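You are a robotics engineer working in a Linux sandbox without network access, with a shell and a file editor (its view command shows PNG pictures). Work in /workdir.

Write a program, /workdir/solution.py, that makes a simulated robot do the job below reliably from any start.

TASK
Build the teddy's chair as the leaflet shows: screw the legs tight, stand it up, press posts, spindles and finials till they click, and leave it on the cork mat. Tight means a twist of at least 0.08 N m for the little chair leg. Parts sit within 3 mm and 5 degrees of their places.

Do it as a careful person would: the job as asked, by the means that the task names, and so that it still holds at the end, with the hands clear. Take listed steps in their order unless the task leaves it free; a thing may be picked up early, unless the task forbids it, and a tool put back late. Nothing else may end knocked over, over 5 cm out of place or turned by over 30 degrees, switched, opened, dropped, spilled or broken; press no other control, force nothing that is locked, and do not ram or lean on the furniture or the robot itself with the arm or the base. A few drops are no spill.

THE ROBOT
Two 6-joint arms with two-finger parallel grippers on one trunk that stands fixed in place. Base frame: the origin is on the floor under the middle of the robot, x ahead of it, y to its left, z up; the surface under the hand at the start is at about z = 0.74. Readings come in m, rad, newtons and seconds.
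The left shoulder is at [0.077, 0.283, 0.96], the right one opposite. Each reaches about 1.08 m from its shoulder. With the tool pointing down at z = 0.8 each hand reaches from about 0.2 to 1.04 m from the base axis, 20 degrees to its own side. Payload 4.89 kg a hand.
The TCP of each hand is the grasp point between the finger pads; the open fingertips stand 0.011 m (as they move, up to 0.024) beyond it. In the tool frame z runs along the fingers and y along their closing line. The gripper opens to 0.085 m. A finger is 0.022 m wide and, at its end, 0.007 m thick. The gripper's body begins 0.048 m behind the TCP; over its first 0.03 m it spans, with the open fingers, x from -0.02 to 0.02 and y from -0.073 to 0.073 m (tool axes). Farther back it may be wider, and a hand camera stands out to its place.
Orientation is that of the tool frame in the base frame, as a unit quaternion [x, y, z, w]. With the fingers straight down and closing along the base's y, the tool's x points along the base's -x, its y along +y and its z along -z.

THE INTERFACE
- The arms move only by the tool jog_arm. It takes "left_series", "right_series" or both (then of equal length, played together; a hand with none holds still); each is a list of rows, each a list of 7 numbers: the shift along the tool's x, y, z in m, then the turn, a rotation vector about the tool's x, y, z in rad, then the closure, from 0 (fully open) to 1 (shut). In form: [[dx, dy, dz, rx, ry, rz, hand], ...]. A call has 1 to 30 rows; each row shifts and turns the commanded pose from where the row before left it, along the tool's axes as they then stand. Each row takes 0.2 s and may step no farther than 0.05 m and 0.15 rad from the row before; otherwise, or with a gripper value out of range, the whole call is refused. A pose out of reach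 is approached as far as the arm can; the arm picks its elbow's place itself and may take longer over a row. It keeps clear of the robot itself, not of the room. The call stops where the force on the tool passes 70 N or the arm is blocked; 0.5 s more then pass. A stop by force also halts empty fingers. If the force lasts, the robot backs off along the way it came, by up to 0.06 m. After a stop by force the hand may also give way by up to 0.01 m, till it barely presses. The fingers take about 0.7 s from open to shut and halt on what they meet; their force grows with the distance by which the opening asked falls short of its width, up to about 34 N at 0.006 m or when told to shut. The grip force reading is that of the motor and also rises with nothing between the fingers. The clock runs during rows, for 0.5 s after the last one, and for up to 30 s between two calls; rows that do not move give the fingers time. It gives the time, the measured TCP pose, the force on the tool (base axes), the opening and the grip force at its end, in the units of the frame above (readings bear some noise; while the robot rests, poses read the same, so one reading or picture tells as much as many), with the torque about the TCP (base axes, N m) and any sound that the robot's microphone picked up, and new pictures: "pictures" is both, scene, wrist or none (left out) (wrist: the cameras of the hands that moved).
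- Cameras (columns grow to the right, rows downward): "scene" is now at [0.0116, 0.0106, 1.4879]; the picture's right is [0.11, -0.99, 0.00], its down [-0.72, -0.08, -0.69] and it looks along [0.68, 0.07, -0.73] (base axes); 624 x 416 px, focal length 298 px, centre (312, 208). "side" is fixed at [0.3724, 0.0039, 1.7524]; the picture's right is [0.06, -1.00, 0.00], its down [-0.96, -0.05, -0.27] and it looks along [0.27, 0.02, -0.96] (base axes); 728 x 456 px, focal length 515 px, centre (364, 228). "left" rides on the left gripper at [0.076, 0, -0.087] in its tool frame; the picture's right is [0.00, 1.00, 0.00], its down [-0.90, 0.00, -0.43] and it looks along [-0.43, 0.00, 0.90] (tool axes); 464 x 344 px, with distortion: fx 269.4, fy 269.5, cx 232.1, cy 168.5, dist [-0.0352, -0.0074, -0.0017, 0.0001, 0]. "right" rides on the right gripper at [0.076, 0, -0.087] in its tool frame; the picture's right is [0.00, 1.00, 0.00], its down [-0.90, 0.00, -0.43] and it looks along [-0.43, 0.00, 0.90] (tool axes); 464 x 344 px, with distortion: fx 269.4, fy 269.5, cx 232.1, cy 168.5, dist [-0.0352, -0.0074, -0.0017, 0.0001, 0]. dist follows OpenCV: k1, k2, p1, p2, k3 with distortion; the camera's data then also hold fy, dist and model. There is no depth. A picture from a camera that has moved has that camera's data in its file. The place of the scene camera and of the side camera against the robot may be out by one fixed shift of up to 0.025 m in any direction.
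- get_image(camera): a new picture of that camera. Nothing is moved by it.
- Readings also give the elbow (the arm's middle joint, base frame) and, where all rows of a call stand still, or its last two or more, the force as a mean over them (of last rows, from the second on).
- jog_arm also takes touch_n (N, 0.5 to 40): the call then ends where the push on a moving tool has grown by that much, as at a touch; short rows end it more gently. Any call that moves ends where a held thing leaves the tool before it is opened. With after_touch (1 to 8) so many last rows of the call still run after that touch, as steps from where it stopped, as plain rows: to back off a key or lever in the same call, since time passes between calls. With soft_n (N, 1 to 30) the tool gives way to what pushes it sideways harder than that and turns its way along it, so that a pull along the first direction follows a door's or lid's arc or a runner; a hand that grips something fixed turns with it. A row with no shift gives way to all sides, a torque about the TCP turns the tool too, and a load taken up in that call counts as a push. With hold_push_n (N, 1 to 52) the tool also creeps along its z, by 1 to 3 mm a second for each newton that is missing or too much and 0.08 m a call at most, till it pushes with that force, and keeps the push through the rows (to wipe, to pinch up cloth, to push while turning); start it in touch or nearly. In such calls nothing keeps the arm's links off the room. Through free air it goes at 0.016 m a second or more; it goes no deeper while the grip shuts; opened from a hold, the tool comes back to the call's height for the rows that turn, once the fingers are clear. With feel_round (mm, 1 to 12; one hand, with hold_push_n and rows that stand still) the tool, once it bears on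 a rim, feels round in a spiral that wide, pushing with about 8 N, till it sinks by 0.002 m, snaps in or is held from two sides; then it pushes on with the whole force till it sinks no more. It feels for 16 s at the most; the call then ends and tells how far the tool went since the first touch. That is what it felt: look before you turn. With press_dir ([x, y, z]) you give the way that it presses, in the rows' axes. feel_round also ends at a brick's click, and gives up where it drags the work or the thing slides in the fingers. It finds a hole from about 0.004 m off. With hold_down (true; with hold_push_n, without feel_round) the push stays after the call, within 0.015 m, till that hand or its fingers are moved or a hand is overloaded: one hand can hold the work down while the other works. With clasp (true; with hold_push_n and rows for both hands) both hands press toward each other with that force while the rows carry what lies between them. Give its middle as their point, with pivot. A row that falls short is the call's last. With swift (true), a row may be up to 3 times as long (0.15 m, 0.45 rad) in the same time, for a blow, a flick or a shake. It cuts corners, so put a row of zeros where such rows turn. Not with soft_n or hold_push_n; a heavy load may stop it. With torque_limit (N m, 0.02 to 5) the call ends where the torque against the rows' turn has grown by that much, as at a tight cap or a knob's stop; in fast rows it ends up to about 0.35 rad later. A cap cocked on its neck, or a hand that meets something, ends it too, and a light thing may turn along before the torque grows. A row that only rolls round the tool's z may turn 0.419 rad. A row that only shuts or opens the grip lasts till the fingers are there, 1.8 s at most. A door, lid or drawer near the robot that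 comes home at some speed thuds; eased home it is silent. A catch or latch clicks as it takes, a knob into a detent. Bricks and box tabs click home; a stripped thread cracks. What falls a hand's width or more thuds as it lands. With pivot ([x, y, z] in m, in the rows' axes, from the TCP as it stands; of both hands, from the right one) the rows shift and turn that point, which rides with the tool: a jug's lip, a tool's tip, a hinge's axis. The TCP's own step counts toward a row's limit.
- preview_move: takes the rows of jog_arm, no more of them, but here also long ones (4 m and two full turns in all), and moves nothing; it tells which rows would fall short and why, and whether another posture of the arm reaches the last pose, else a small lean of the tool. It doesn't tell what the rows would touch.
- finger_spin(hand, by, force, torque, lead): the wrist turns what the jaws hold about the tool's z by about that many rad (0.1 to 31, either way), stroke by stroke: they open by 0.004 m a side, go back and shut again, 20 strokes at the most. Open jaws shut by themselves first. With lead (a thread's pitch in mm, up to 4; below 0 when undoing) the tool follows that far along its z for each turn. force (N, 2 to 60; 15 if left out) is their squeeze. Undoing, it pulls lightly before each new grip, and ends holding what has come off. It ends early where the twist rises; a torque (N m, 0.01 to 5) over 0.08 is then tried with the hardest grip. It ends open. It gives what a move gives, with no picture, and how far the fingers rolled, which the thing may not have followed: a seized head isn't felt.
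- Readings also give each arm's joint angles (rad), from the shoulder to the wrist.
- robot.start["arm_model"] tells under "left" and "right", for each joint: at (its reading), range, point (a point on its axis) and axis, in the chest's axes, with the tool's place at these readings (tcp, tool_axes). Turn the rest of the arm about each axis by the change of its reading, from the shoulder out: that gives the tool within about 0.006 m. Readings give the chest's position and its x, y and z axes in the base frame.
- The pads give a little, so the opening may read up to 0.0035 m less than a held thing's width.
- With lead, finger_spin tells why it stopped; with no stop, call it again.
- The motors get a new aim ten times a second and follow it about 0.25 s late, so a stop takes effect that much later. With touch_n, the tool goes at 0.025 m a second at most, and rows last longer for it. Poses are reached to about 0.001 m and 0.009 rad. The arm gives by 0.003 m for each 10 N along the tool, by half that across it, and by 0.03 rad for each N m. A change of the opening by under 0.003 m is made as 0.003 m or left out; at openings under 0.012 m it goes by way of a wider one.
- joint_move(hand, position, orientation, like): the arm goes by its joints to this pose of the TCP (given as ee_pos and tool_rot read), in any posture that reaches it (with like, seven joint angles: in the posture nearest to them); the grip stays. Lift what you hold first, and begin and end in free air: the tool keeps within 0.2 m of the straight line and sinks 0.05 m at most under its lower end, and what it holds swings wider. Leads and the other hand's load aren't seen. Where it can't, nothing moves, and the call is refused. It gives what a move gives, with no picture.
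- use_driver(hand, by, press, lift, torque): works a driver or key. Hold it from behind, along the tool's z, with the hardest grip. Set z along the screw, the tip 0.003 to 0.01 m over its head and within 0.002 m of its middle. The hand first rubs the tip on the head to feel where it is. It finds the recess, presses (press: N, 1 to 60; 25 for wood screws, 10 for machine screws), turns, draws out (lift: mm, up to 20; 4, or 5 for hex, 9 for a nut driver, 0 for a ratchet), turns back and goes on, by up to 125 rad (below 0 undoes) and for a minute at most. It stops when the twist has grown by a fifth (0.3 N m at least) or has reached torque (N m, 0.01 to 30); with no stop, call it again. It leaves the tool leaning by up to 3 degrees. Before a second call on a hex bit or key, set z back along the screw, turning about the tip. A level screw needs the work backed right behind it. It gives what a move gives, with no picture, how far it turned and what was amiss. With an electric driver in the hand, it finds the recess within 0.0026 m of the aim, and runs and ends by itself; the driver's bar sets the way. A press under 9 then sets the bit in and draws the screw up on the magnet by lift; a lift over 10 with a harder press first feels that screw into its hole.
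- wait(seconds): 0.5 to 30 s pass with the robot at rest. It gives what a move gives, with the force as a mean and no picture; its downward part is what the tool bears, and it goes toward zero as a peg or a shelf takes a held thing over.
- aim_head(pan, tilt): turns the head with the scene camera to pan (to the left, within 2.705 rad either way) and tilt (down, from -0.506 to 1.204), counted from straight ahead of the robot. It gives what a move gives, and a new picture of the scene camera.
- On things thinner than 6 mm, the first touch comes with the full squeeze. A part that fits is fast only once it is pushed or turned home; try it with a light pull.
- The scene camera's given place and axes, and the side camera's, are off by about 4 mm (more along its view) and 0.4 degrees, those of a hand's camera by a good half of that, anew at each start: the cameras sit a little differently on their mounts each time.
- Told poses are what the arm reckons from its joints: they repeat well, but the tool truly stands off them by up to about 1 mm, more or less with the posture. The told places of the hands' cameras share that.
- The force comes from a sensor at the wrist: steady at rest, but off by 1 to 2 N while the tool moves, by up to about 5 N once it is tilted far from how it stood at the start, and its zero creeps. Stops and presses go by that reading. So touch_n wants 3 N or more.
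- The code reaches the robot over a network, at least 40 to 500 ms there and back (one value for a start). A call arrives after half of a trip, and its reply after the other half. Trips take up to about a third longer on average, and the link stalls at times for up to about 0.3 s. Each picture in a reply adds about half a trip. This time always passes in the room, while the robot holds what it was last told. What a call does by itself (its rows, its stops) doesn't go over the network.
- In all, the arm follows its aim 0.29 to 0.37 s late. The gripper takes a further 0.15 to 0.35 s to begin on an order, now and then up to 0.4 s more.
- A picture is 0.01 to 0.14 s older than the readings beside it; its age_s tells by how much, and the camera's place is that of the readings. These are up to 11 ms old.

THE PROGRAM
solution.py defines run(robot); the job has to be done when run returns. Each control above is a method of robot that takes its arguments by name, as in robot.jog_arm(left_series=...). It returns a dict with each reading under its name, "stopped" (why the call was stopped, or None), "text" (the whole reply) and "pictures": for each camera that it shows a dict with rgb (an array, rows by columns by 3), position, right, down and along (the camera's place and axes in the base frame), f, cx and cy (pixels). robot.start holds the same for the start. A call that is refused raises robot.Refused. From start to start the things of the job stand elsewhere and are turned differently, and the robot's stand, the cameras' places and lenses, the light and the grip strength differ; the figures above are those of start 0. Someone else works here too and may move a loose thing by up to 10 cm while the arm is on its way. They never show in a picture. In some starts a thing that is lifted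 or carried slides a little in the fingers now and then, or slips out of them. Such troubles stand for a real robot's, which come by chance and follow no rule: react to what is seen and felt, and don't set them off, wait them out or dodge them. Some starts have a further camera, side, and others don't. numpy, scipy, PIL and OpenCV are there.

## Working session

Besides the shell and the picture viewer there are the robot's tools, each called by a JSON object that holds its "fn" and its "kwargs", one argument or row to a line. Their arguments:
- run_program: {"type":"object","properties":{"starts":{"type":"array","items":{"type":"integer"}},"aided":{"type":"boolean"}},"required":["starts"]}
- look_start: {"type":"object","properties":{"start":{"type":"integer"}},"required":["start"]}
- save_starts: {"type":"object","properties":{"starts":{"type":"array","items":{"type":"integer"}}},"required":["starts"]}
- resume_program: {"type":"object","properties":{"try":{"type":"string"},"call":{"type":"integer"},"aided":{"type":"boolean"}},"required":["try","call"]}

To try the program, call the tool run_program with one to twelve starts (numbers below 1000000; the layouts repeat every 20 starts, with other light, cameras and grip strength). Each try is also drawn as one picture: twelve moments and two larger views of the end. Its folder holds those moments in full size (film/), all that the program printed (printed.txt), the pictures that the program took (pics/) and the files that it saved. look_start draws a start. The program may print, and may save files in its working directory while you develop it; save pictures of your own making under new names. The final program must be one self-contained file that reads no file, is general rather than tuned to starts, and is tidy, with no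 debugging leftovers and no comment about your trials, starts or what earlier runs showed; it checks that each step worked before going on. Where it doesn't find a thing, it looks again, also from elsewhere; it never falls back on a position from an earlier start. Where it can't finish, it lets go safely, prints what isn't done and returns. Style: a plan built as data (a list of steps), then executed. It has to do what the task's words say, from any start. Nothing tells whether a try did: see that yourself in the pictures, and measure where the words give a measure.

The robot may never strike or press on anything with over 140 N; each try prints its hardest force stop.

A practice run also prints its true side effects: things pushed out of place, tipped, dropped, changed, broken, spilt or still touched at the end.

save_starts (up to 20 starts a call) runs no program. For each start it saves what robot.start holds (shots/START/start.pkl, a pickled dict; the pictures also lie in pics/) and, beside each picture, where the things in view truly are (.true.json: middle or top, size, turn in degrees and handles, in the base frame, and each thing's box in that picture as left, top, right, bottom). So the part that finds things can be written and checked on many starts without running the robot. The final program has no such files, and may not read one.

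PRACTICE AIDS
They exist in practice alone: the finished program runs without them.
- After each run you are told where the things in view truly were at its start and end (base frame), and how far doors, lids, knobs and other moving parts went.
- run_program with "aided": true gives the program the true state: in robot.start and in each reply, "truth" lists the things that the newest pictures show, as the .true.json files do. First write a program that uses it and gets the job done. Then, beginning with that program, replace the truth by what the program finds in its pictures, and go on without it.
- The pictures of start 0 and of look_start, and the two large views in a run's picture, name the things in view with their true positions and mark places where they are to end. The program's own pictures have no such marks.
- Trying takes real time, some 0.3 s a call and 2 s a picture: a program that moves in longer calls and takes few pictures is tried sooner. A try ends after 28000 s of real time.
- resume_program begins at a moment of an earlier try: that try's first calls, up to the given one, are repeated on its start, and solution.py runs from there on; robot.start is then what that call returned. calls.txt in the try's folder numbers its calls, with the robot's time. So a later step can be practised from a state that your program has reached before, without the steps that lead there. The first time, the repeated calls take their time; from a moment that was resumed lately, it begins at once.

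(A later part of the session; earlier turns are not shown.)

```bash
cd /workdir && cat dev/p1_vision.py
```

```text
"""Builds the teddy's chair with two arms, guided by the hand cameras and the wrist sensors."""

import itertools
import re
from collections import namedtuple
from functools import cached_property, lru_cache

import cv2
import numpy as np
from scipy.ndimage import gaussian_filter1d, map_coordinates
from scipy.optimize import least_squares
from scipy.spatial.distance import cdist
from scipy.spatial.transform import Rotation, Slerp

MM = 0.001
UP = np.array([0.0, 0.0, 1.0])


class Trouble(Exception):
    """A step did not work."""


def check(condition, complaint):
    if not condition:
        raise Trouble(complaint)


# ---------------------------------------------------------------- geometry

def turn(axis, degrees):
    return Rotation.from_euler(axis, degrees, degrees=True).as_matrix()


def unit(vectors):
    return vectors / np.linalg.norm(vectors, axis=-1, keepdims=True)


def mm(*values):
    return np.array(values, float) * MM


def wrap(degrees, period=360.0):
    return (degrees + period / 2) % period - period / 2


class Frame:
    """A place and a set of axes; calling it takes local points to the outer frame."""

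    def __init__(self, origin=(0.0, 0.0, 0.0), axes=np.eye(3)):
        self.origin = np.array(origin, float)
        self.axes = np.array(axes, float)

    @classmethod
    def level(cls, origin, yaw=0.0):
        return cls(origin, turn("z", yaw))

    def __call__(self, points):
        return np.asarray(points, float) @ self.axes.T + self.origin

    def __matmul__(self, other):
        return Frame(self(other.origin), self.axes @ other.axes)

    def __repr__(self):
        return f"{np.round(self.origin / MM, 1)} mm, yaw {self.yaw:.2f}, tilt {self.tilt:.2f}"

    def local(self, points):
        return (np.asarray(points, float) - self.origin) @ self.axes

    def inverse(self):
        return Frame(-self.origin @ self.axes, self.axes.T)

    def shifted(self, shift):
        return Frame(self.origin + shift, self.axes)

    def raised(self, height):
        return self.shifted(UP * height)

    def at_height(self, z):
        return self.raised(z - self.origin[2])

    def turned(self, axis, degrees):
        return Frame(self.origin, self.axes @ turn(axis, degrees))

    def backed(self, distance):
        return self.shifted(-distance * self.axes[:, 2])

    def angle_to(self, other):
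        return np.degrees(Rotation.from_matrix(self.axes.T @ other.axes).magnitude())

    def distance_to(self, other):
        return np.linalg.norm(self.origin - other.origin)

    @property
    def yaw(self):
        return np.degrees(np.arctan2(-self.axes[0, 1], self.axes[1, 1]))

    @property
    def tilt(self):
        return np.degrees(np.arccos(np.clip(self.axes[2, 2], -1, 1)))


def pointing_down(yaw=0.0, pitch=0.0):
    """Tool axes with the camera looking toward yaw and the fingers swung that way by pitch."""
    return turn("z", yaw) @ turn("y", 180 - pitch)


# ---------------------------------------------------------------- pictures

CAMERA_PLACE = mm(76, 0, -87)
CAMERA_AXES = np.array([[0, 1, 0], [-0.90254, 0, -0.43061], [-0.43061, 0, 0.90254]]).T
GAZE = turn("y", -19.5) @ UP
RED = np.array([1.0, 0.0, 0.0])
WARM = np.array([1.0, 0.0, -1.0])


def outlook(point, yaw, pitch, distance):
    """The tool's frame from which its camera sees the point at this distance, clear of the fingers."""
    axes = pointing_down(yaw, pitch)
    return Frame(point - axes @ (CAMERA_PLACE + distance * GAZE), axes)


class View:
    """A picture with its camera. A hand camera's view also knows the tool and its opening."""

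    def __init__(self, picture, tool=None, mount=None, opening=None):
        self.rgb = np.asarray(picture["rgb"], np.float32)
        self.focal = np.array([picture["f"], picture.get("fy", picture["f"])])
        self.centre = np.array([picture["cx"], picture["cy"]])
        self.lens = np.array(picture.get("dist", np.zeros(5)), float)
        axes = np.array([picture[key] for key in ("right", "down", "along")], float).T
        self.camera = Frame(picture["position"], Rotation.from_matrix(axes).as_matrix())
        self.tool, self.opening = None, opening
        if tool is not None:
            self.tool = Frame(tool.origin, self.camera.axes @ CAMERA_AXES.T)
            self.camera = self.tool @ mount

    def project(self, points, camera=None):
        local = (camera or self.camera).local(points)
        depth = np.maximum(local[..., 2], 1e-6)
        x, y = np.clip(local[..., 0] / depth, -2, 2), np.clip(local[..., 1] / depth, -2, 2)
        k1, k2, p1, p2, k3 = self.lens
        square = x * x + y * y
        gain = 1 + np.minimum(square, 2) * (k1 + np.minimum(square, 2) * (k2 + k3))
        bent = np.stack([x * gain + 2 * p1 * x * y + p2 * (square + 2 * x * x),
                         y * gain + p1 * (square + 2 * y * y) + 2 * p2 * x * y], axis=-1)
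        return self.centre + self.focal * bent

    def colours(self, points):
        pixels = self.project(points)
        where = [pixels[..., 1], pixels[..., 0]]
        return np.stack([map_coordinates(self.rgb[..., c], where, order=1, mode="nearest")
                         for c in range(3)], axis=-1)

    def shows(self, points, margin=2):
        """Whether the points lie in the picture and are not behind the fingers."""
        pixels = self.project(points)
        size = np.array(self.rgb.shape[1::-1]) - 1
        seen = np.all((pixels >= margin) & (pixels <= size - margin), axis=-1)
        if self.tool is None:
            return seen
        eye = self.tool.local(self.camera.origin)
        ray = self.tool.local(points) - eye
        for face in mm(13, 0, -13):
            share = (face - eye[0]) / np.minimum(ray[..., 0], -1e-6)
            side = np.abs(eye[1] + share * ray[..., 1]) - self.opening / 2
            back = 27 * MM - (eye[2] + share * ray[..., 2])
            seen &= ~((share < 1) & (back > 0) & (side > -2 * MM) & (side < 12 * MM + 0.7 * back))
        return seen

    def rays(self, pixels):
        matrix = np.array([[self.focal[0], 0, self.centre[0]], [0, self.focal[1], self.centre[1]], [0, 0, 1]])
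        flat = cv2.undistortPoints(np.array(pixels, float).reshape(-1, 1, 2), matrix, self.lens)[:, 0]
        return unit(np.c_[flat, np.ones(len(flat))] @ self.camera.axes.T).reshape(*np.shape(pixels)[:-1], 3)

    @cached_property
    def all_rays(self):
        return self.rays(np.stack(np.indices(self.rgb.shape[:2])[::-1], axis=-1))

    @cached_property
    def clear(self):
        """For each pixel, whether it shows the room and not the fingers."""
        return self.shows(self.camera.origin + 0.3 * self.all_rays)

    @cached_property
    def edges(self):
        """For each pixel a complex number: up to 1 at a clear edge, at twice its normal's angle."""
        logs = cv2.GaussianBlur(np.log(self.rgb + 16), (0, 0), 0.8)
        slope = np.gradient(logs, axis=1) + 1j * np.gradient(logs, axis=0)
        field = np.sum(slope ** 2, axis=-1) / (np.sum(np.abs(slope) ** 2, axis=-1) + 0.03 ** 2) * self.clear
        real, imaginary = (cv2.GaussianBlur(part, (0, 0), 0.7) for part in (field.real, field.imag))
        return real + 1j * imaginary

    def read(self, image, pixels):
        """The image's values at these pixels, or at its border where they lie beyond."""
        columns, rows = np.moveaxis(np.clip(np.rint(pixels), 0, np.array(image.shape[1::-1]) - 1).astype(int), -1, 0)
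        return image[rows, columns]

    def pixel_size(self, points):
        return np.linalg.norm(points - self.camera.origin, axis=-1) / self.focal[0]


class Map:
    """A view redrawn from straight above, true to scale in the plane of its centre."""

    def __init__(self, view, centre, half, cell):
        self.cell = cell
        counts = np.round(np.broadcast_to(half, 2) / cell).astype(int)
        x, y = np.mgrid[-counts[0]:counts[0] + 1, -counts[1]:counts[1] + 1] * cell
        self.points = centre + np.stack([x, y, np.zeros_like(x)], axis=-1)
        self.rgb = view.colours(self.points)
        self.seen = view.shows(self.points)


def tints(rgb):
    """Blue and green against red, on a log scale: shade hardly changes them."""
    logs = np.log(rgb + 6.0)
    return logs[..., 2] - logs[..., 0], logs[..., 1] - logs[..., 0]


def match_rectangle(chart, mask, size):
    """The level frame of the rectangle that best covers the mask, and the share it fills."""
    image = np.where(chart.seen, np.where(mask, 1.0, -1.0), 0.0).astype(np.float32)
    reach = int((np.hypot(*size) / 2 + 20 * MM) / chart.cell)
    x, y = np.mgrid[-reach:reach + 1, -reach:reach + 1] * chart.cell
    best = (-np.inf, None)
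    for yaw in np.arange(-90, 90, 3.0):
        cos, sin = np.cos(np.radians(yaw)), np.sin(np.radians(yaw))
        outside = np.maximum(np.abs(x * cos + y * sin) - size[0] / 2,
                             np.abs(y * cos - x * sin) - size[1] / 2)
        inner, rim = outside < 0, (outside >= 0) & (outside < 15 * MM)
        kernel = (inner / inner.sum() - 0.5 * rim / rim.sum()).astype(np.float32)
        score = cv2.filter2D(image, -1, kernel, borderType=cv2.BORDER_CONSTANT)
        peak = np.unravel_index(np.argmax(score), score.shape)
        if score[peak] > best[0]:
            best = (score[peak], Frame.level(chart.points[peak], yaw))
    return best[1], (best[0] + 0.5) / 2


# ---------------------------------------------------------------- shapes

# Points on an outline. The key is the colour mix that drops on the outer side; without a key
# any change of colour counts.
Edges = namedtuple("Edges", "points tangents outward key")


def only(edges, keep):
    return Edges(*(column[keep] for column in edges[:3]), edges.key)


def placed_edges(shape, frame, eye):
    return [Edges(frame(edges.points), edges.tangents @ frame.axes.T, edges.outward @ frame.axes.T, edges.key)
            for edges in shape.edges(frame.local(eye))]


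def box_distance(first, second):
    """The signed distance from a rectangle, given how far points lie beyond two of its sides."""
    return np.hypot(np.maximum(first, 0), np.maximum(second, 0)) + np.minimum(np.maximum(first, second), 0)


class Board:
    """A flat piece. Corners are x, y, radius, anticlockwise; holes and bores are x, y, radius.

    Holes show as dark spots, while the room is seen through bores. Pegs are shapes with frames.
    """

    def __init__(self, corners, bottom, top, holes=(), bores=(), pegs=(), key=None, spacing=4 * MM):
        self.bottom, self.top = bottom, top
        self.centre = UP * (bottom + top) / 2
        self.half = np.r_[corners[:, :2].max(axis=0), (top - bottom) / 2]
        self.rounding = corners[:2, 2]
        self.holes, self.bores, self.pegs, self.key = holes, bores, pegs, key
        middles = corners[:, :2] - np.sign(corners[:, :2]) * corners[:, 2:]
        rim = []
        for k, radius in enumerate(corners[:, 2]):
            start = np.arctan2(*np.sign(corners[k, 1::-1])) - np.pi / 4
            for angle in np.arange(start, start + np.pi / 2, spacing / radius):
                normal = np.array([np.cos(angle), np.sin(angle)])
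                rim.append([*middles[k] + radius * normal, top, *normal, 0])
            normal = np.array([-np.sin(start), np.cos(start)])
            first, last = (middles[n % 4] + corners[n % 4, 2] * normal for n in (k, k + 1))
            for share in np.arange(0, 1, spacing / np.linalg.norm(last - first)):
                rim.append([*first + share * (last - first), top, *normal, 0])
        self.rim, self.normals = np.split(np.array(rim), 2, axis=1)
        self.side = self.rim[self.normals[:, 1] > 1e-6][:, :2].T
        self.side = self.side[:, np.argsort(self.side[0])]

    @staticmethod
    def ring(x, y, radius, z, key):
        angles = np.linspace(0, 2 * np.pi, int(6 * radius / MM), endpoint=False)
        radial = np.c_[np.cos(angles), np.sin(angles), np.zeros(len(angles))]
        return Edges([x, y, z] + radius * radial, np.cross(UP, radial), -radial, key)

    def edges(self, eye):
        points = self.rim.copy()
        points[np.sum((eye - points) * self.normals, axis=1) > 0, 2] = self.bottom
        found = [Edges(points, np.cross(UP, self.normals), self.normals, self.key)]
        found += [self.ring(*hole, self.top, RED) for hole in self.holes]
        for bore in self.bores:
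            upper, lower = (self.ring(*bore, z, None) for z in (self.top, self.bottom))
            found.append(only(upper, np.sum((eye - upper.points) * upper.outward, axis=1) < 0))
            found.append(lower)
        for peg in self.pegs:
            found += placed_edges(*peg, eye)
        return found

    def distance(self, points):
        excess = np.abs(points - self.centre) - self.half
        radius = np.where(points[..., 0] > 0, *self.rounding)
        return box_distance(box_distance(excess[..., 0] + radius, excess[..., 1] + radius) - radius, excess[..., 2])

    def holds(self, points, margin):
        x, y, z = np.moveaxis(points, -1, 0)
        inside = (np.abs(y) < np.interp(x, *self.side, -1, -1) + margin)
        inside &= (z > self.bottom - margin) & (z < self.top + margin)
        for across, along, bore in self.bores:
            inside &= np.hypot(x - across, y - along) > bore - margin
        return inside


class Lathe:
    """A turned piece. The profile lists height and radius from the bottom up."""

    def __init__(self, profile, spacing=2.5 * MM):
        self.heights, self.radii = np.transpose(profile)
        self.bottom, self.top, self.spacing = self.heights[0], self.heights[-1], spacing
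        self.centre = UP * (self.bottom + self.top) / 2
        self.half = np.array([self.radii.max(), self.radii.max(), (self.top - self.bottom) / 2])
        path = np.array([[self.bottom, 0], *profile, [self.top, 0]])
        along = np.r_[0, np.cumsum(np.linalg.norm(np.diff(path, axis=0), axis=1))]
        fine = np.arange(0, along[-1], 0.02 * MM)
        z, r = (gaussian_filter1d(np.interp(fine, along, column), 20) for column in path.T)
        lean = np.arctan2(-np.gradient(r), np.gradient(z))
        effort = (0.7 * fine + 30 * MM * np.r_[0, np.cumsum(np.abs(np.diff(lean)))]) / spacing
        picks = np.searchsorted(effort, np.arange(1, effort[-1] - 1))
        self.path = z[picks], r[picks], lean[picks]

    def edges(self, eye):
        z, r, lean = self.path
        cosine = (r + np.tan(lean) * (z - eye[2])) / np.hypot(*eye[:2])
        k = np.tile(np.flatnonzero(np.abs(cosine) < 1), 2)
        angle = np.arctan2(eye[1], eye[0]) + np.arccos(cosine[k]) * np.repeat([1, -1], len(k) // 2)
        radial = np.c_[np.cos(angle), np.sin(angle), np.zeros(len(k))]
        points = r[k, None] * radial + z[k, None] * UP
        outward = np.cos(lean[k, None]) * radial + np.sin(lean[k, None]) * UP
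        spread = np.unique(np.round(points / self.spacing), axis=0, return_index=True)[1]
        return [only(Edges(points, np.cross(outward, unit(points - eye)), outward, None), spread)]

    def distance(self, points):
        return box_distance(np.hypot(points[..., 0], points[..., 1]) - self.half[0],
                            np.abs(points[..., 2] - self.centre[2]) - self.half[2])

    def holds(self, points, margin):
        radius = np.interp(points[..., 2], self.heights, self.radii + margin, 0, 0)
        return np.hypot(points[..., 0], points[..., 1]) < radius


class Model:
    """Shapes at their frames, and blinds: solids in the base frame that hide what lies behind them."""

    SIGHT = np.r_[mm(*np.arange(-14, 14, 0.7)), mm(*np.arange(14, 240, 3))]

    def __init__(self, members, blinds=(), groups=slice(None)):
        self.members, self.blinds, self.groups = list(members), list(blinds), groups

    @classmethod
    def of(cls, shape, blinds=(), groups=slice(None)):
        return cls([(shape, Frame())], blinds, groups)

    def outline(self, frame, eye):
        """The Edges, in the model's frame, that are seen from eye when it stands at this frame."""
        eye, solids = frame.local(eye), self.members + [(shape, frame.inverse() @ at) for shape, at in self.blinds]
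        return [only(edges, ~self.hidden(edges, eye, solids, own)) for own, member in enumerate(self.members)
                for edges in placed_edges(*member, eye)[self.groups]]

    def hidden(self, edges, eye, solids, own):
        starts, rays = edges.points + 0.4 * MM * edges.outward, unit(eye - edges.points)
        hidden = np.zeros(len(starts), bool)
        for k, (shape, frame) in enumerate(solids):
            behind = k == own and isinstance(shape, Lathe)
            sight = self.SIGHT if behind else self.SIGHT[self.SIGHT > 0]
            near = meets(shape, frame.local(starts), rays @ frame.axes, 2 * MM)
            lines = frame.local(starts[near])[:, None] + sight[:, None] * (rays[near] @ frame.axes)[:, None]
            hidden[near] |= shape.holds(lines, 0.0 if k == own else 0.6 * MM).any(axis=1)
        return hidden


def box_corners(shape, frame, margin=0.0):
    return frame(shape.centre + np.array(list(itertools.product((-1, 1), repeat=3))) * (shape.half + margin))


def meets(shape, starts, rays, margin=0.0):
    """Whether rays from these starts pass through the box round the shape."""
    rays = np.where(np.abs(rays) < 1e-9, 1e-9, rays)
    middle, half = (shape.centre - starts) / rays, (shape.half + margin) / np.abs(rays)
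    return np.maximum((middle - half).max(axis=-1), 0) < (middle + half).min(axis=-1)


def in_sight(solids, points, eye, margin=0.0):
    """Whether none of the solids stands between eye and the points."""
    rays = eye - points
    return ~np.any([meets(shape, frame.local(points), rays @ frame.axes, margin) for shape, frame in solids], axis=0)


def clearance(solids, points, radii=0.0):
    """The least room between balls about the points and the solids, which are shapes with frames."""
    return min((np.min(shape.distance(frame.local(points)) - radii) for shape, frame in solids), default=1.0)


def lift_needed(solids, points, radii):
    """For each row of points, how far balls about them must rise to pass over the solids."""
    lifts = []
    for shape, frame in solids:
        heights = box_corners(shape, frame)[:, 2]
        levels = [heights.mean()] if frame.tilt < 5 else np.linspace(heights.min(), heights.max(), 5)
        beside = np.min([shape.distance(frame.local(points * [1, 1, 0] + UP * level)) for level in levels], axis=0)
        lifts.append(np.where(beside < radii, heights.max() + radii - points[..., 2], -np.inf))
    return np.max(lifts, axis=(0, 2))


# ---------------------------------------------------------------- finding shapes in pictures

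Fit = namedtuple("Fit", "frame share shares")
SHIFT = (0, 1)
LEVEL = (0, 1, 5)
FLOATING = (0, 1, 2, 5)


def grid(*spans, step):
    """All shifts up to the given spans along x, y and z."""
    lines = [np.arange(-int(span / step), int(span / step) + 1) * step for span in spans]
    return np.stack(np.meshgrid(*lines), axis=-1).reshape(-1, 3)


def rate_outline(views, model, frame, shifts):
    """For each shift of the frame, how well the outline runs along edges of the views: 0 to 1."""
    total = 0.0
    for view in views:
        edges = model.outline(frame, view.camera.origin)
        points = frame(np.concatenate([e.points for e in edges]))
        tangents = np.concatenate([e.tangents for e in edges]) @ frame.axes.T
        run = (view.project(points + MM * tangents) - view.project(points)) @ [1, 1j]
        wanted = np.exp(-2j * np.angle(run)) / max(len(run), 1)
        total -= np.concatenate([(view.read(view.edges, view.project(points + batch[:, None])) @ wanted).real
                                 for batch in np.array_split(shifts, 1 + len(shifts) // 50)])
    return total / len(views)


def search_outline(views, model, frames, shifts):
    """The best of the frames with the best of the shifts, and its rating."""
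    ratings = np.array([rate_outline(views, model, frame, shifts) for frame in frames])
    k, n = np.unravel_index(np.argmax(ratings), ratings.shape)
    return frames[k].shifted(shifts[n]), ratings[k, n]


def find_level(views, model, guess, span, turning, free=LEVEL):
    """Fits a thing that stands level within span and turning (degrees) of the guess."""
    frames = [guess @ Frame.level((0, 0, 0), yaw) for yaw in np.arange(-(turning // 2), turning // 2 + 1) * 2]
    frame, _ = search_outline(views, model, frames, grid(span, span, 0, step=max(1.5 * MM, span / 40)))
    return fit_outline(views, model, frame, free if turning else SHIFT, reaches=(3, 2, 1.2))


def measure_edges(view, frame, edges, reach):
    """For each edge point: its place, the way across it, and the offset and strength found."""
    points = frame(edges.points)
    across = unit(np.cross(points - view.camera.origin, edges.tangents @ frame.axes.T))
    across *= np.sign(np.sum(across * (edges.outward @ frame.axes.T), axis=1))[:, None]
    pixel = view.pixel_size(points)
    count = int(np.ceil(3 * reach / view.pixel_size(frame.origin))) + 2
    step = (reach / (count - 2))
    line = points[:, None] + np.arange(-count - 4, count + 5)[:, None] * step * across[:, None]
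    slope = -gaussian_filter1d(view.colours(line), 1.5, axis=1, order=1)[:, 4:-4]
    slope = np.linalg.norm(slope, axis=-1) if edges.key is None else slope @ edges.key
    peak = 1 + np.argmax(slope[:, 1:-1], axis=1)
    low, mid, high = (slope[np.arange(len(peak)), peak + k] for k in (-1, 0, 1))
    bend = np.minimum(low - 2 * mid + high, -1e-6)
    offset = (peak - count + np.clip((low - high) / (2 * bend), -1, 1)) * step
    strength = np.where((mid >= low) & (mid >= high), mid * pixel / step, 0)
    seen = view.shows(line[:, count + 4 + np.array([-4, 0, 4])]).all(axis=1)
    return points, across, offset, strength, pixel, seen


def fit_outline(views, model, frame, free=LEVEL, reaches=(4, 2, 1.2), faint=3.0):
    """Moves frame along and about the free axes (0-2, 3-5) until the model lies on edges."""
    free = list(free)
    for reach in mm(*reaches):
        found = [(k, measure_edges(view, frame, edges, reach)) for view in views
                 for k, edges in enumerate(model.outline(frame, view.camera.origin))]
        group = np.concatenate([np.full(len(m[0]), k) for k, m in found])
        points, across, offset, strength, pixel, seen = (
            np.concatenate(column) for column in zip(*(m for _, m in found)))
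        usable = seen & (strength > faint)
        motion = np.c_[across, np.cross(points - frame.origin, across)]
        motion = np.c_[motion[:, :3] @ frame.axes, motion[:, 3:] @ frame.axes][:, free]
        swell = np.eye(found[-1][0] + 1)[group]
        design, wanted = np.c_[motion, swell] / pixel[:, None], offset / pixel
        prior = np.diag([1 / (10 * MM) if axis < 3 else 1 / 0.1 for axis in free]
                        + [1 / (0.15 * MM)] * swell.shape[1])
        change = np.zeros(design.shape[1])
        for width in np.geomspace(max(reach / np.median(pixel), 0.6), 0.4, 8):
            weight = usable / (1 + ((wanted - design @ change) / width) ** 2) ** 2
            normal = design.T @ (design * weight[:, None]) + prior ** 2
            change = np.linalg.solve(normal, design.T @ (weight * wanted))
        twist = np.zeros(6)
        twist[free] = change[:len(free)]
        frame = frame @ Frame(twist[:3], Rotation.from_rotvec(twist[3:]).as_matrix())
    good = usable & (np.abs(wanted - design @ change) < 0.8)
    shares = (good @ swell) / np.maximum(seen @ swell, 0.5 * swell.sum(axis=0) + 0.1)
    return Fit(frame, good.sum() / max(seen.sum(), 0.3 * len(seen), 1), shares)
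```

```bash
cd /workdir && cat dev/lint.py dev/ed.py dev/off.py && cat tmp/cov2.py && ls runs | tail -30
```

```text
import ast,builtins,sys,re
src=open(sys.argv[1] if sys.argv[1:] else 'solution.py').read(); tree=ast.parse(src)
import symtable
def walk(t):
    yield t
    for c in t.get_children(): yield from walk(c)
top=symtable.symtable(src,'s','exec'); defined={s.get_name() for s in top.get_symbols() if s.is_assigned() or s.is_imported() or s.is_namespace()}|set(dir(builtins))
for t in walk(top):
    for s in t.get_symbols():
        if s.is_global() and s.is_referenced() and s.get_name() not in defined: print('undefined',s.get_name(),t.get_name())
names=[n.name for n in ast.walk(tree) if isinstance(n,(ast.FunctionDef,ast.ClassDef))]+[s.get_name() for s in top.get_symbols() if s.is_assigned() or s.is_imported()]
for n in sorted(set(names)):
    if len(re.findall(r'\b'+n+r'\b',src))<2 and not n.startswith('__') and n!='run': print('unused',n)
attrs={n.attr for n in ast.walk(tree) if isinstance(n,ast.Attribute) and isinstance(n.value,ast.Name) and n.value.id in('self','arm','job','kind','part','giver','taker','view','left','right')}
known=set(names)|{n.attr for n in ast.walk(tree) if isinstance(n,ast.Attribute) and isinstance(n.ctx,ast.Store)}|{t.id for c in ast.walk(tree) if isinstance(c,ast.ClassDef) for n in c.body if isinstance(n,ast.Assign) for t in n.targets}
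print('unknown attributes',attrs-known)
def sub(path, old, new, count=1):
    s=open(path).read(); assert s.count(old)>=1, (path, old[:60]); open(path,'w').write(s.replace(old,new,count))
def between(path, start, end, new):
    s=open(path).read(); a=s.index(start); b=s.index(end,a) if end else len(s); open(path,'w').write(s[:a]+new+s[b:])
# offline helpers
import os,sys,glob,pickle,time
sys.path.insert(0,'/workdir/dev')
exec(''.join(open(f).read() for f in sorted(glob.glob('/workdir/dev/p[1-3]*.py'))))
from vis import sheet, load, load0
np.set_printoptions(precision=2, suppress=True, linewidth=220)
def log(*a): print(*a)
MOUNT0={'left':Frame(CAMERA_PLACE+mm(-0.08,-0.63,0.09),CAMERA_AXES@Rotation.from_rotvec(np.radians([.22,.11,.24])).as_matrix()),
        'right':Frame(CAMERA_PLACE+mm(.32,-.57,-1.5),CAMERA_AXES@Rotation.from_rotvec(np.radians([.14,.26,-.02])).as_matrix())}
def V(run,n,mount0=False):
    d=pickle.load(open(glob.glob(f'/workdir/runs/{run}/v{int(n):04d}.pkl')[0],'rb'))
    v=View(d['picture'],Frame(*d['tool']),MOUNT0[d['side']] if mount0 else Frame(*d['mount']),d['opening']); v.side=d['side']; v.n=n
    return v
def V0(f):
    p=load0('/workdir/runs/'+f); return View(p)
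def draw(view,items,sc=3,box=None,flip=None):
    im=cv2.resize(np.clip(view.rgb[...,::-1],0,255).astype(np.uint8),None,fx=sc,fy=sc,interpolation=cv2.INTER_CUBIC)
    allp=[]
    for model,frame,*col in items:
        for e in model.outline(frame,view.camera.origin):
            P=frame(e.points); px=(view.project(P)+0.5)*sc-0.5; allp.append(px)
            for q,s in zip(px,view.shows(P)):
                cv2.circle(im,(int(q[0]*16),int(q[1]*16)),14,(col[0] if col else (0,255,0)) if s else (0,0,255),-1,cv2.LINE_AA,4)
    if box=='auto':
        a=np.concatenate(allp); lo=np.maximum(a.min(0)-40,0).astype(int); hi=(a.max(0)+40).astype(int); im=im[lo[1]:hi[1],lo[0]:hi[0]]
    if flip or (flip is None and view.tool is not None): im=im[::-1,::-1]
    return np.ascontiguousarray(im)

def ortho(v,f,xr,yr,res=0.3,z=0):
    x,y=np.meshgrid(np.arange(*xr,res),np.arange(yr[1],yr[0],-res)); P=f(np.stack([x,y,0*x+z],-1)*MM)
    im=np.clip(v.colours(P)[...,::-1],0,255).astype(np.uint8).copy(); ov=im.copy()
    for g in range(int(np.ceil(xr[0]/10))*10,xr[1],10): u=int((g-xr[0])/res); cv2.line(ov,(u,0),(u,im.shape[0]),(255,255,0)); cv2.putText(im,str(g),(u-8,10),0,.3,(255,255,255))
    for g in range(int(np.ceil(yr[0]/10))*10,yr[1],10): u=int((yr[1]-g)/res); cv2.line(ov,(0,u),(im.shape[1],u),(255,255,0)); cv2.putText(im,str(g),(0,u+3),0,.3,(255,255,255))
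    return cv2.addWeighted(im,.85,ov,.15,0)

def M(shape,*blinds): return Model([(shape,Frame())],blinds)
def at(h): return Frame([h[0],h[1],0])
def D(run,n): return pickle.load(open(glob.glob(f'/workdir/runs/{run}/v{int(n):04d}.pkl')[0],'rb'))
def F(x): return Frame(x[1],x[2])
def printed(run): return open((glob.glob(f'/workdir/runs/{run}/log.txt')+glob.glob(f'/workdir/runs/{run}/printed.txt'))[0]).read().split('\n')
def J(run,n):
    """a Job with the state saved in a view, for offline planning"""
    g=globals(); exec(''.join(open(f).read() for f in sorted(glob.glob('/workdir/dev/p[4-9]*.py'))),g)
    d=D(run,n)
    class R: pass
    r=R(); r.start={'time_s':0}
    for s,sg in (('left',1),('right',-1)):
        r.start.update({s+'_gripper_width':0.085,s+'_ee_pos':[0.5,0.5*sg,1.08],s+'_tool_rot':[0,1,0,0]})
    j=Job(r)
    def back(x):
        if isinstance(x,tuple) and x and x[0]=='F': return Frame(x[1],x[2])
        if isinstance(x,tuple) and x and x[0]=='A': return np.array(x[1])
        if isinstance(x,tuple) and x and x[0]=='P': return j.parts[x[1]]
        if isinstance(x,dict): return {k:back(v) for k,v in x.items()}
        if isinstance(x,list): return [back(v) for v in x]
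        return x
    st=d['state']
    for o,dd in [(j,st['job']),(j.left,st['left']),(j.right,st['right']),*zip(j.parts,st['parts'])]:
        for k,v in dd.items(): setattr(o,k,back(v))
    if j.leaflet is None and os.path.exists('/workdir/tmp/leaflets.pkl'):
        x=pickle.load(open('/workdir/tmp/leaflets.pkl','rb')).get(run)
        if x: j.leaflet=Frame(*x)
    return j
def true_part(*a): pass
def trace(*a): pass
exec(open('/workdir/tmp/cov.py').read().split("if __name__")[0])
n,seed=int(sys.argv[1]),int(sys.argv[2]); wheres=sys.argv[3].split(','); ks=eval(sys.argv[4])
T=[]
for i,(rn,k,where,j,f) in enumerate(cases(n,seed,wheres,ks)):
    def trace(*a): T.append(a)
    part=j.parts[k]; kind=part.kind; t0=time.time(); part.stray=f; T.clear()
    g=j.plan_grasp(part,f)
    c=j.seat.local(f(kind.shape.centre))/MM; d=(f.axes@kind.lengthwise)@j.seat.axes
    msg=f'OK cost {g.cost:.1f} lean {180-(f@g.grip).tilt:.0f} wd {np.linalg.norm(g.withdrawal)/MM:.0f}' if g else 'NONE'
    t1=time.time()
    if not g:
        try:
            o=j.plan_nudge(part,f); b=min(T,key=lambda t:t[-1]); msg+=f' nudge {o[0]:.1f} of {len(T)} lean {180-o[2].tilt:.0f} at {b[1].round()} way {b[2].round(1)} {b[3]} grasp {b[4]} jams {b[5]} falls {b[6]}'
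        except Trouble: msg+=' NO NUDGE'
    print(i,rn[-2:],k,kind.name,c.round(),d.round(2),f'{t1-t0:.0f}+{time.time()-t1:.0f}s',msg,flush=True)
022_start6
022_start7
022_start8
022_start9
023_start21
023_start22
023_start23
023_start24
023_start25
023_start26
023_start27
023_start28
023_start29
023_start30
023_start31
023_start32
024_start31
025_start0
026_start33
026_start34
026_start35
026_start36
026_start37
026_start38
026_start39
026_start40
026_start41
026_start42
026_start43
026_start44
```

```bash
cd /workdir && ls runs/026_start33 | grep -v '^v0\|^state' ; grep -n "joint_move" runs/026_start33/calls.txt | head; sed -n 1,5p runs/026_start33/calls.txt | cut -c1-300; grep -rl "joint angles" runs/0[01]* --include=*.txt | head; cat tmp/cov.py
```

```text
calls.txt
film
film.png
log.txt
pics
printed.txt
solution.py
trace.txt
220:220 530.6 s joint_move
237:237 577.8 s joint_move
1 2.4 s jog_arm
2 4.5 s jog_arm
3 5.7 s aim_head
4 13.1 s jog_arm
5 14.2 s jog_arm
runs/002_start0/printed.txt
runs/004_start0/printed.txt
runs/014_start0/printed.txt
exec(open('/workdir/dev/off.py').read())
def log(*a): L.append(a)
L=[]
_idx={}
def state_for(rn,k):
    """the job as it stood when part k was about to be picked"""
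    if rn not in _idx:
        _idx[rn]={}
        for f in sorted(glob.glob(f'/workdir/runs/{rn}/v*.pkl')):
            d=pickle.load(open(f,'rb')); st=d['state']
            nf=sum(p['fitted'] for p in st['parts'])
            if st['job']['standing']==(nf>=4) and st['job']['seat'] and not st['left']['has_chair'] and not st['right']['has_chair']: _idx[rn][nf]=int(f[-8:-4])
    if k not in _idx[rn]: return None
    j=J(rn,_idx[rn][k])
    for a in j.arms.values(): a.load=None; a.dead_ends=[]
    for p in j.parts: p.stray=None; p.lost=False
    return j
def rest_pose(j,k,rng,where):
    part=j.parts[k]; kind=part.kind
    solids=[j.seat_solid(),*j.solids([part]),*j.floors(),*j.backdrop()]
    r=kind.shape.half[0] if kind.round else kind.shape.half[2] if kind is ARMREST else 9*MM
    if kind.round: r=(r+kind.girth)/2
    for _ in range(500):
        a=rng.uniform(0,2*np.pi); d=np.array([np.cos(a),np.sin(a),0])
        if where=='seat': c=j.seat(mm(rng.uniform(-65,65),rng.uniform(-70,70),0))
        else:
            s=rng.uniform(0,1.1); c=(1-s)*j.frame_of(part).origin+s*j.seat(part.home.origin)+rng.normal(0,0.07,3)
            c[2]=TABLE
            for sh,f in j.floors()[1:]:
                if sh.distance(f.local([c[0],c[1],f.origin[2]-MM]))<0: c[2]=f.origin[2]
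        c=c+UP*(r+0.3*MM)
        up=kind is FINIAL and rng.random()<0.5
        def frame(c):
            if up: return Frame(c-UP*r)
            f=kind.along(c,d)
            return f@kind.spun('x',90) if kind is RAIL else f
        def ok(c):
            line=c+np.outer(np.linspace(-1,1,25)*(kind.length/2-r),UP if up else d)+(UP*(kind.length/2-r) if up else 0)
            return clearance(solids,line)>=r and c[0]>0.5
        if not ok(c): continue
        if kind.round and rng.random()<0.5:
            side=np.cross(UP,d)
            for n in range(40 if where=='seat' else 80):
                if not ok(c+side*2*MM): break
                c2=c+side*2*MM
                if clearance(solids,c2-UP*r)>1*MM and clearance(solids,c2-UP*r)<9*MM: c2=c2-UP*(clearance(solids,c2-UP*r)-0.3*MM)*0
                c=c2
            if where=='seat' and j.seat_solid()[0].distance(j.seat.local(c-UP*(r+2*MM)))>-MM: continue
            if clearance(solids,c)>r+6*MM: continue
        return frame(c)
def cases(n,seed,wheres,ks):
    rng=np.random.default_rng(seed); runs=['023_start%d'%s for s in (21,22,23,25,27,28,32)]
    while n:
        rn=rng.choice(runs); k=int(rng.choice(ks)); where=rng.choice(wheres)
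        j=state_for(rn,k)
        if j is None: continue
        f=rest_pose(j,k,rng,where)
        if f is None: continue
        n-=1
        yield rn,k,where,j,f
if __name__=='__main__':
    n,seed=int(sys.argv[1]),int(sys.argv[2]); wheres=sys.argv[3].split(','); ks=eval(sys.argv[4])
    for i,(rn,k,where,j,f) in enumerate(cases(n,seed,wheres,ks)):
        part=j.parts[k]; kind=part.kind; t0=time.time(); part.stray=f
        g=j.plan_grasp(part,f)
        c=j.seat.local(f(kind.shape.centre))/MM; d=(f.axes@kind.lengthwise)@j.seat.axes
        print(i,rn[-2:],k,kind.name,where,'seat-local',c.round(),d.round(2),'world',(f(kind.shape.centre)/MM).round()[:2],f'{time.time()-t0:.0f}s',
              f'OK cost {g.cost:.1f} lean {180-(f@g.grip).tilt:.0f} wd {np.linalg.norm(g.withdrawal)/MM:.0f}' if g else 'NONE',flush=True)
```

```bash
cd /workdir && grep -h "left_joint angles" runs/002_start0/printed.txt runs/004_start0/printed.txt runs/014_start0/printed.txt | cut -c1-200 | head -20; grep -rn "joint" runs/0[01]*/printed.txt | grep -v "left_joint\|right_joint" | cut -c1-220 | head -20
```

```text
left_joint angles: [-0.024, 0.244, 0.0, 1.62, 2.391, 1.56, -0.019]
left_joint angles: [-0.394, 0.112, 0.0, 1.693, 1.803, 1.571, -0.396]
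left_joint angles: [0.419, 0.564, 0.0, 1.159, 1.677, 1.564, 0.12]
runs/002_start0/printed.txt:20:left joints allow a turn about the tool's z of: [2.967, -2.967]
runs/004_start0/printed.txt:79:right joints allow a turn about the tool's z of: [2.443, -3.491]
runs/006_start0/printed.txt:2:["left joints allow a turn about the tool's z of: [0.524, -5.411]"]
runs/006_start0/printed.txt:6:["left joints allow a turn about the tool's z of: [0.524, -5.411]"]
runs/006_start0/printed.txt:10:["left joints allow a turn about the tool's z of: [0.524, -5.411]"]
runs/006_start0/printed.txt:14:["left joints allow a turn about the tool's z of: [0.524, -5.411]"]
runs/006_start0/printed.txt:18:["left joints allow a turn about the tool's z of: [0.524, -5.411]"]
runs/006_start0/printed.txt:23:["left joints allow a turn about the tool's z of: [4.363, -1.571]"]
runs/008_start0/printed.txt:63:#270 t=463.1 joints [-0.58 -0.25  0.    2.39  0.57 -0.64  1.57]
runs/008_start0/printed.txt:70:#278 t=483.5 joints [ 0.31  0.44  0.    2.41  1.27 -1.53  1.57]
runs/011_start0/printed.txt:64:#254 t=436.7 joints [-0.59 -0.24  0.    2.39  0.58 -0.63  1.57]
runs/011_start0/printed.txt:71:#262 t=457.1 joints [ 0.32  0.44  0.    2.4   1.27 -1.54  1.57]
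runs/011_start0/printed.txt:84:#285 t=489.8 joints [-0.48 -0.13  0.    1.91  1.77  1.57 -0.49]
runs/011_start20/printed.txt:70:#296 t=564.7 joints [-0.58 -0.25  0.    2.39  0.58 -0.64  1.58]
runs/011_start3/printed.txt:62:#245 t=518.6 joints [-0.58 -0.25  0.    2.39  0.58 -0.65  1.58]
runs/011_start3/printed.txt:69:#254 t=542.2 joints [ 0.94  0.66  0.    1.89  0.98 -2.68  1.57]
runs/011_start3/printed.txt:82:#277 t=587.1 joints [-0.49 -0.14  0.    1.91  1.77  1.57 -0.49]
runs/011_start5/printed.txt:65:#268 t=450.0 joints [-0.58 -0.24  0.    2.39  0.58 -0.63  1.57]
runs/015_start0/printed.txt:94:joint [ 620.3  299.7 1079.9] [ 620.3  299.9 1080.4] [ 0.06  0.19 -0.5 ] [-0.02 -0.11  0.  ]
runs/015_start0/printed.txt:95:joint [ 620.5  299.7 1079.9] [ 620.3  299.9 1080.4] [ 0.06  0.19 -0.5 ] [-0.02 -0.11  0.  ]
```

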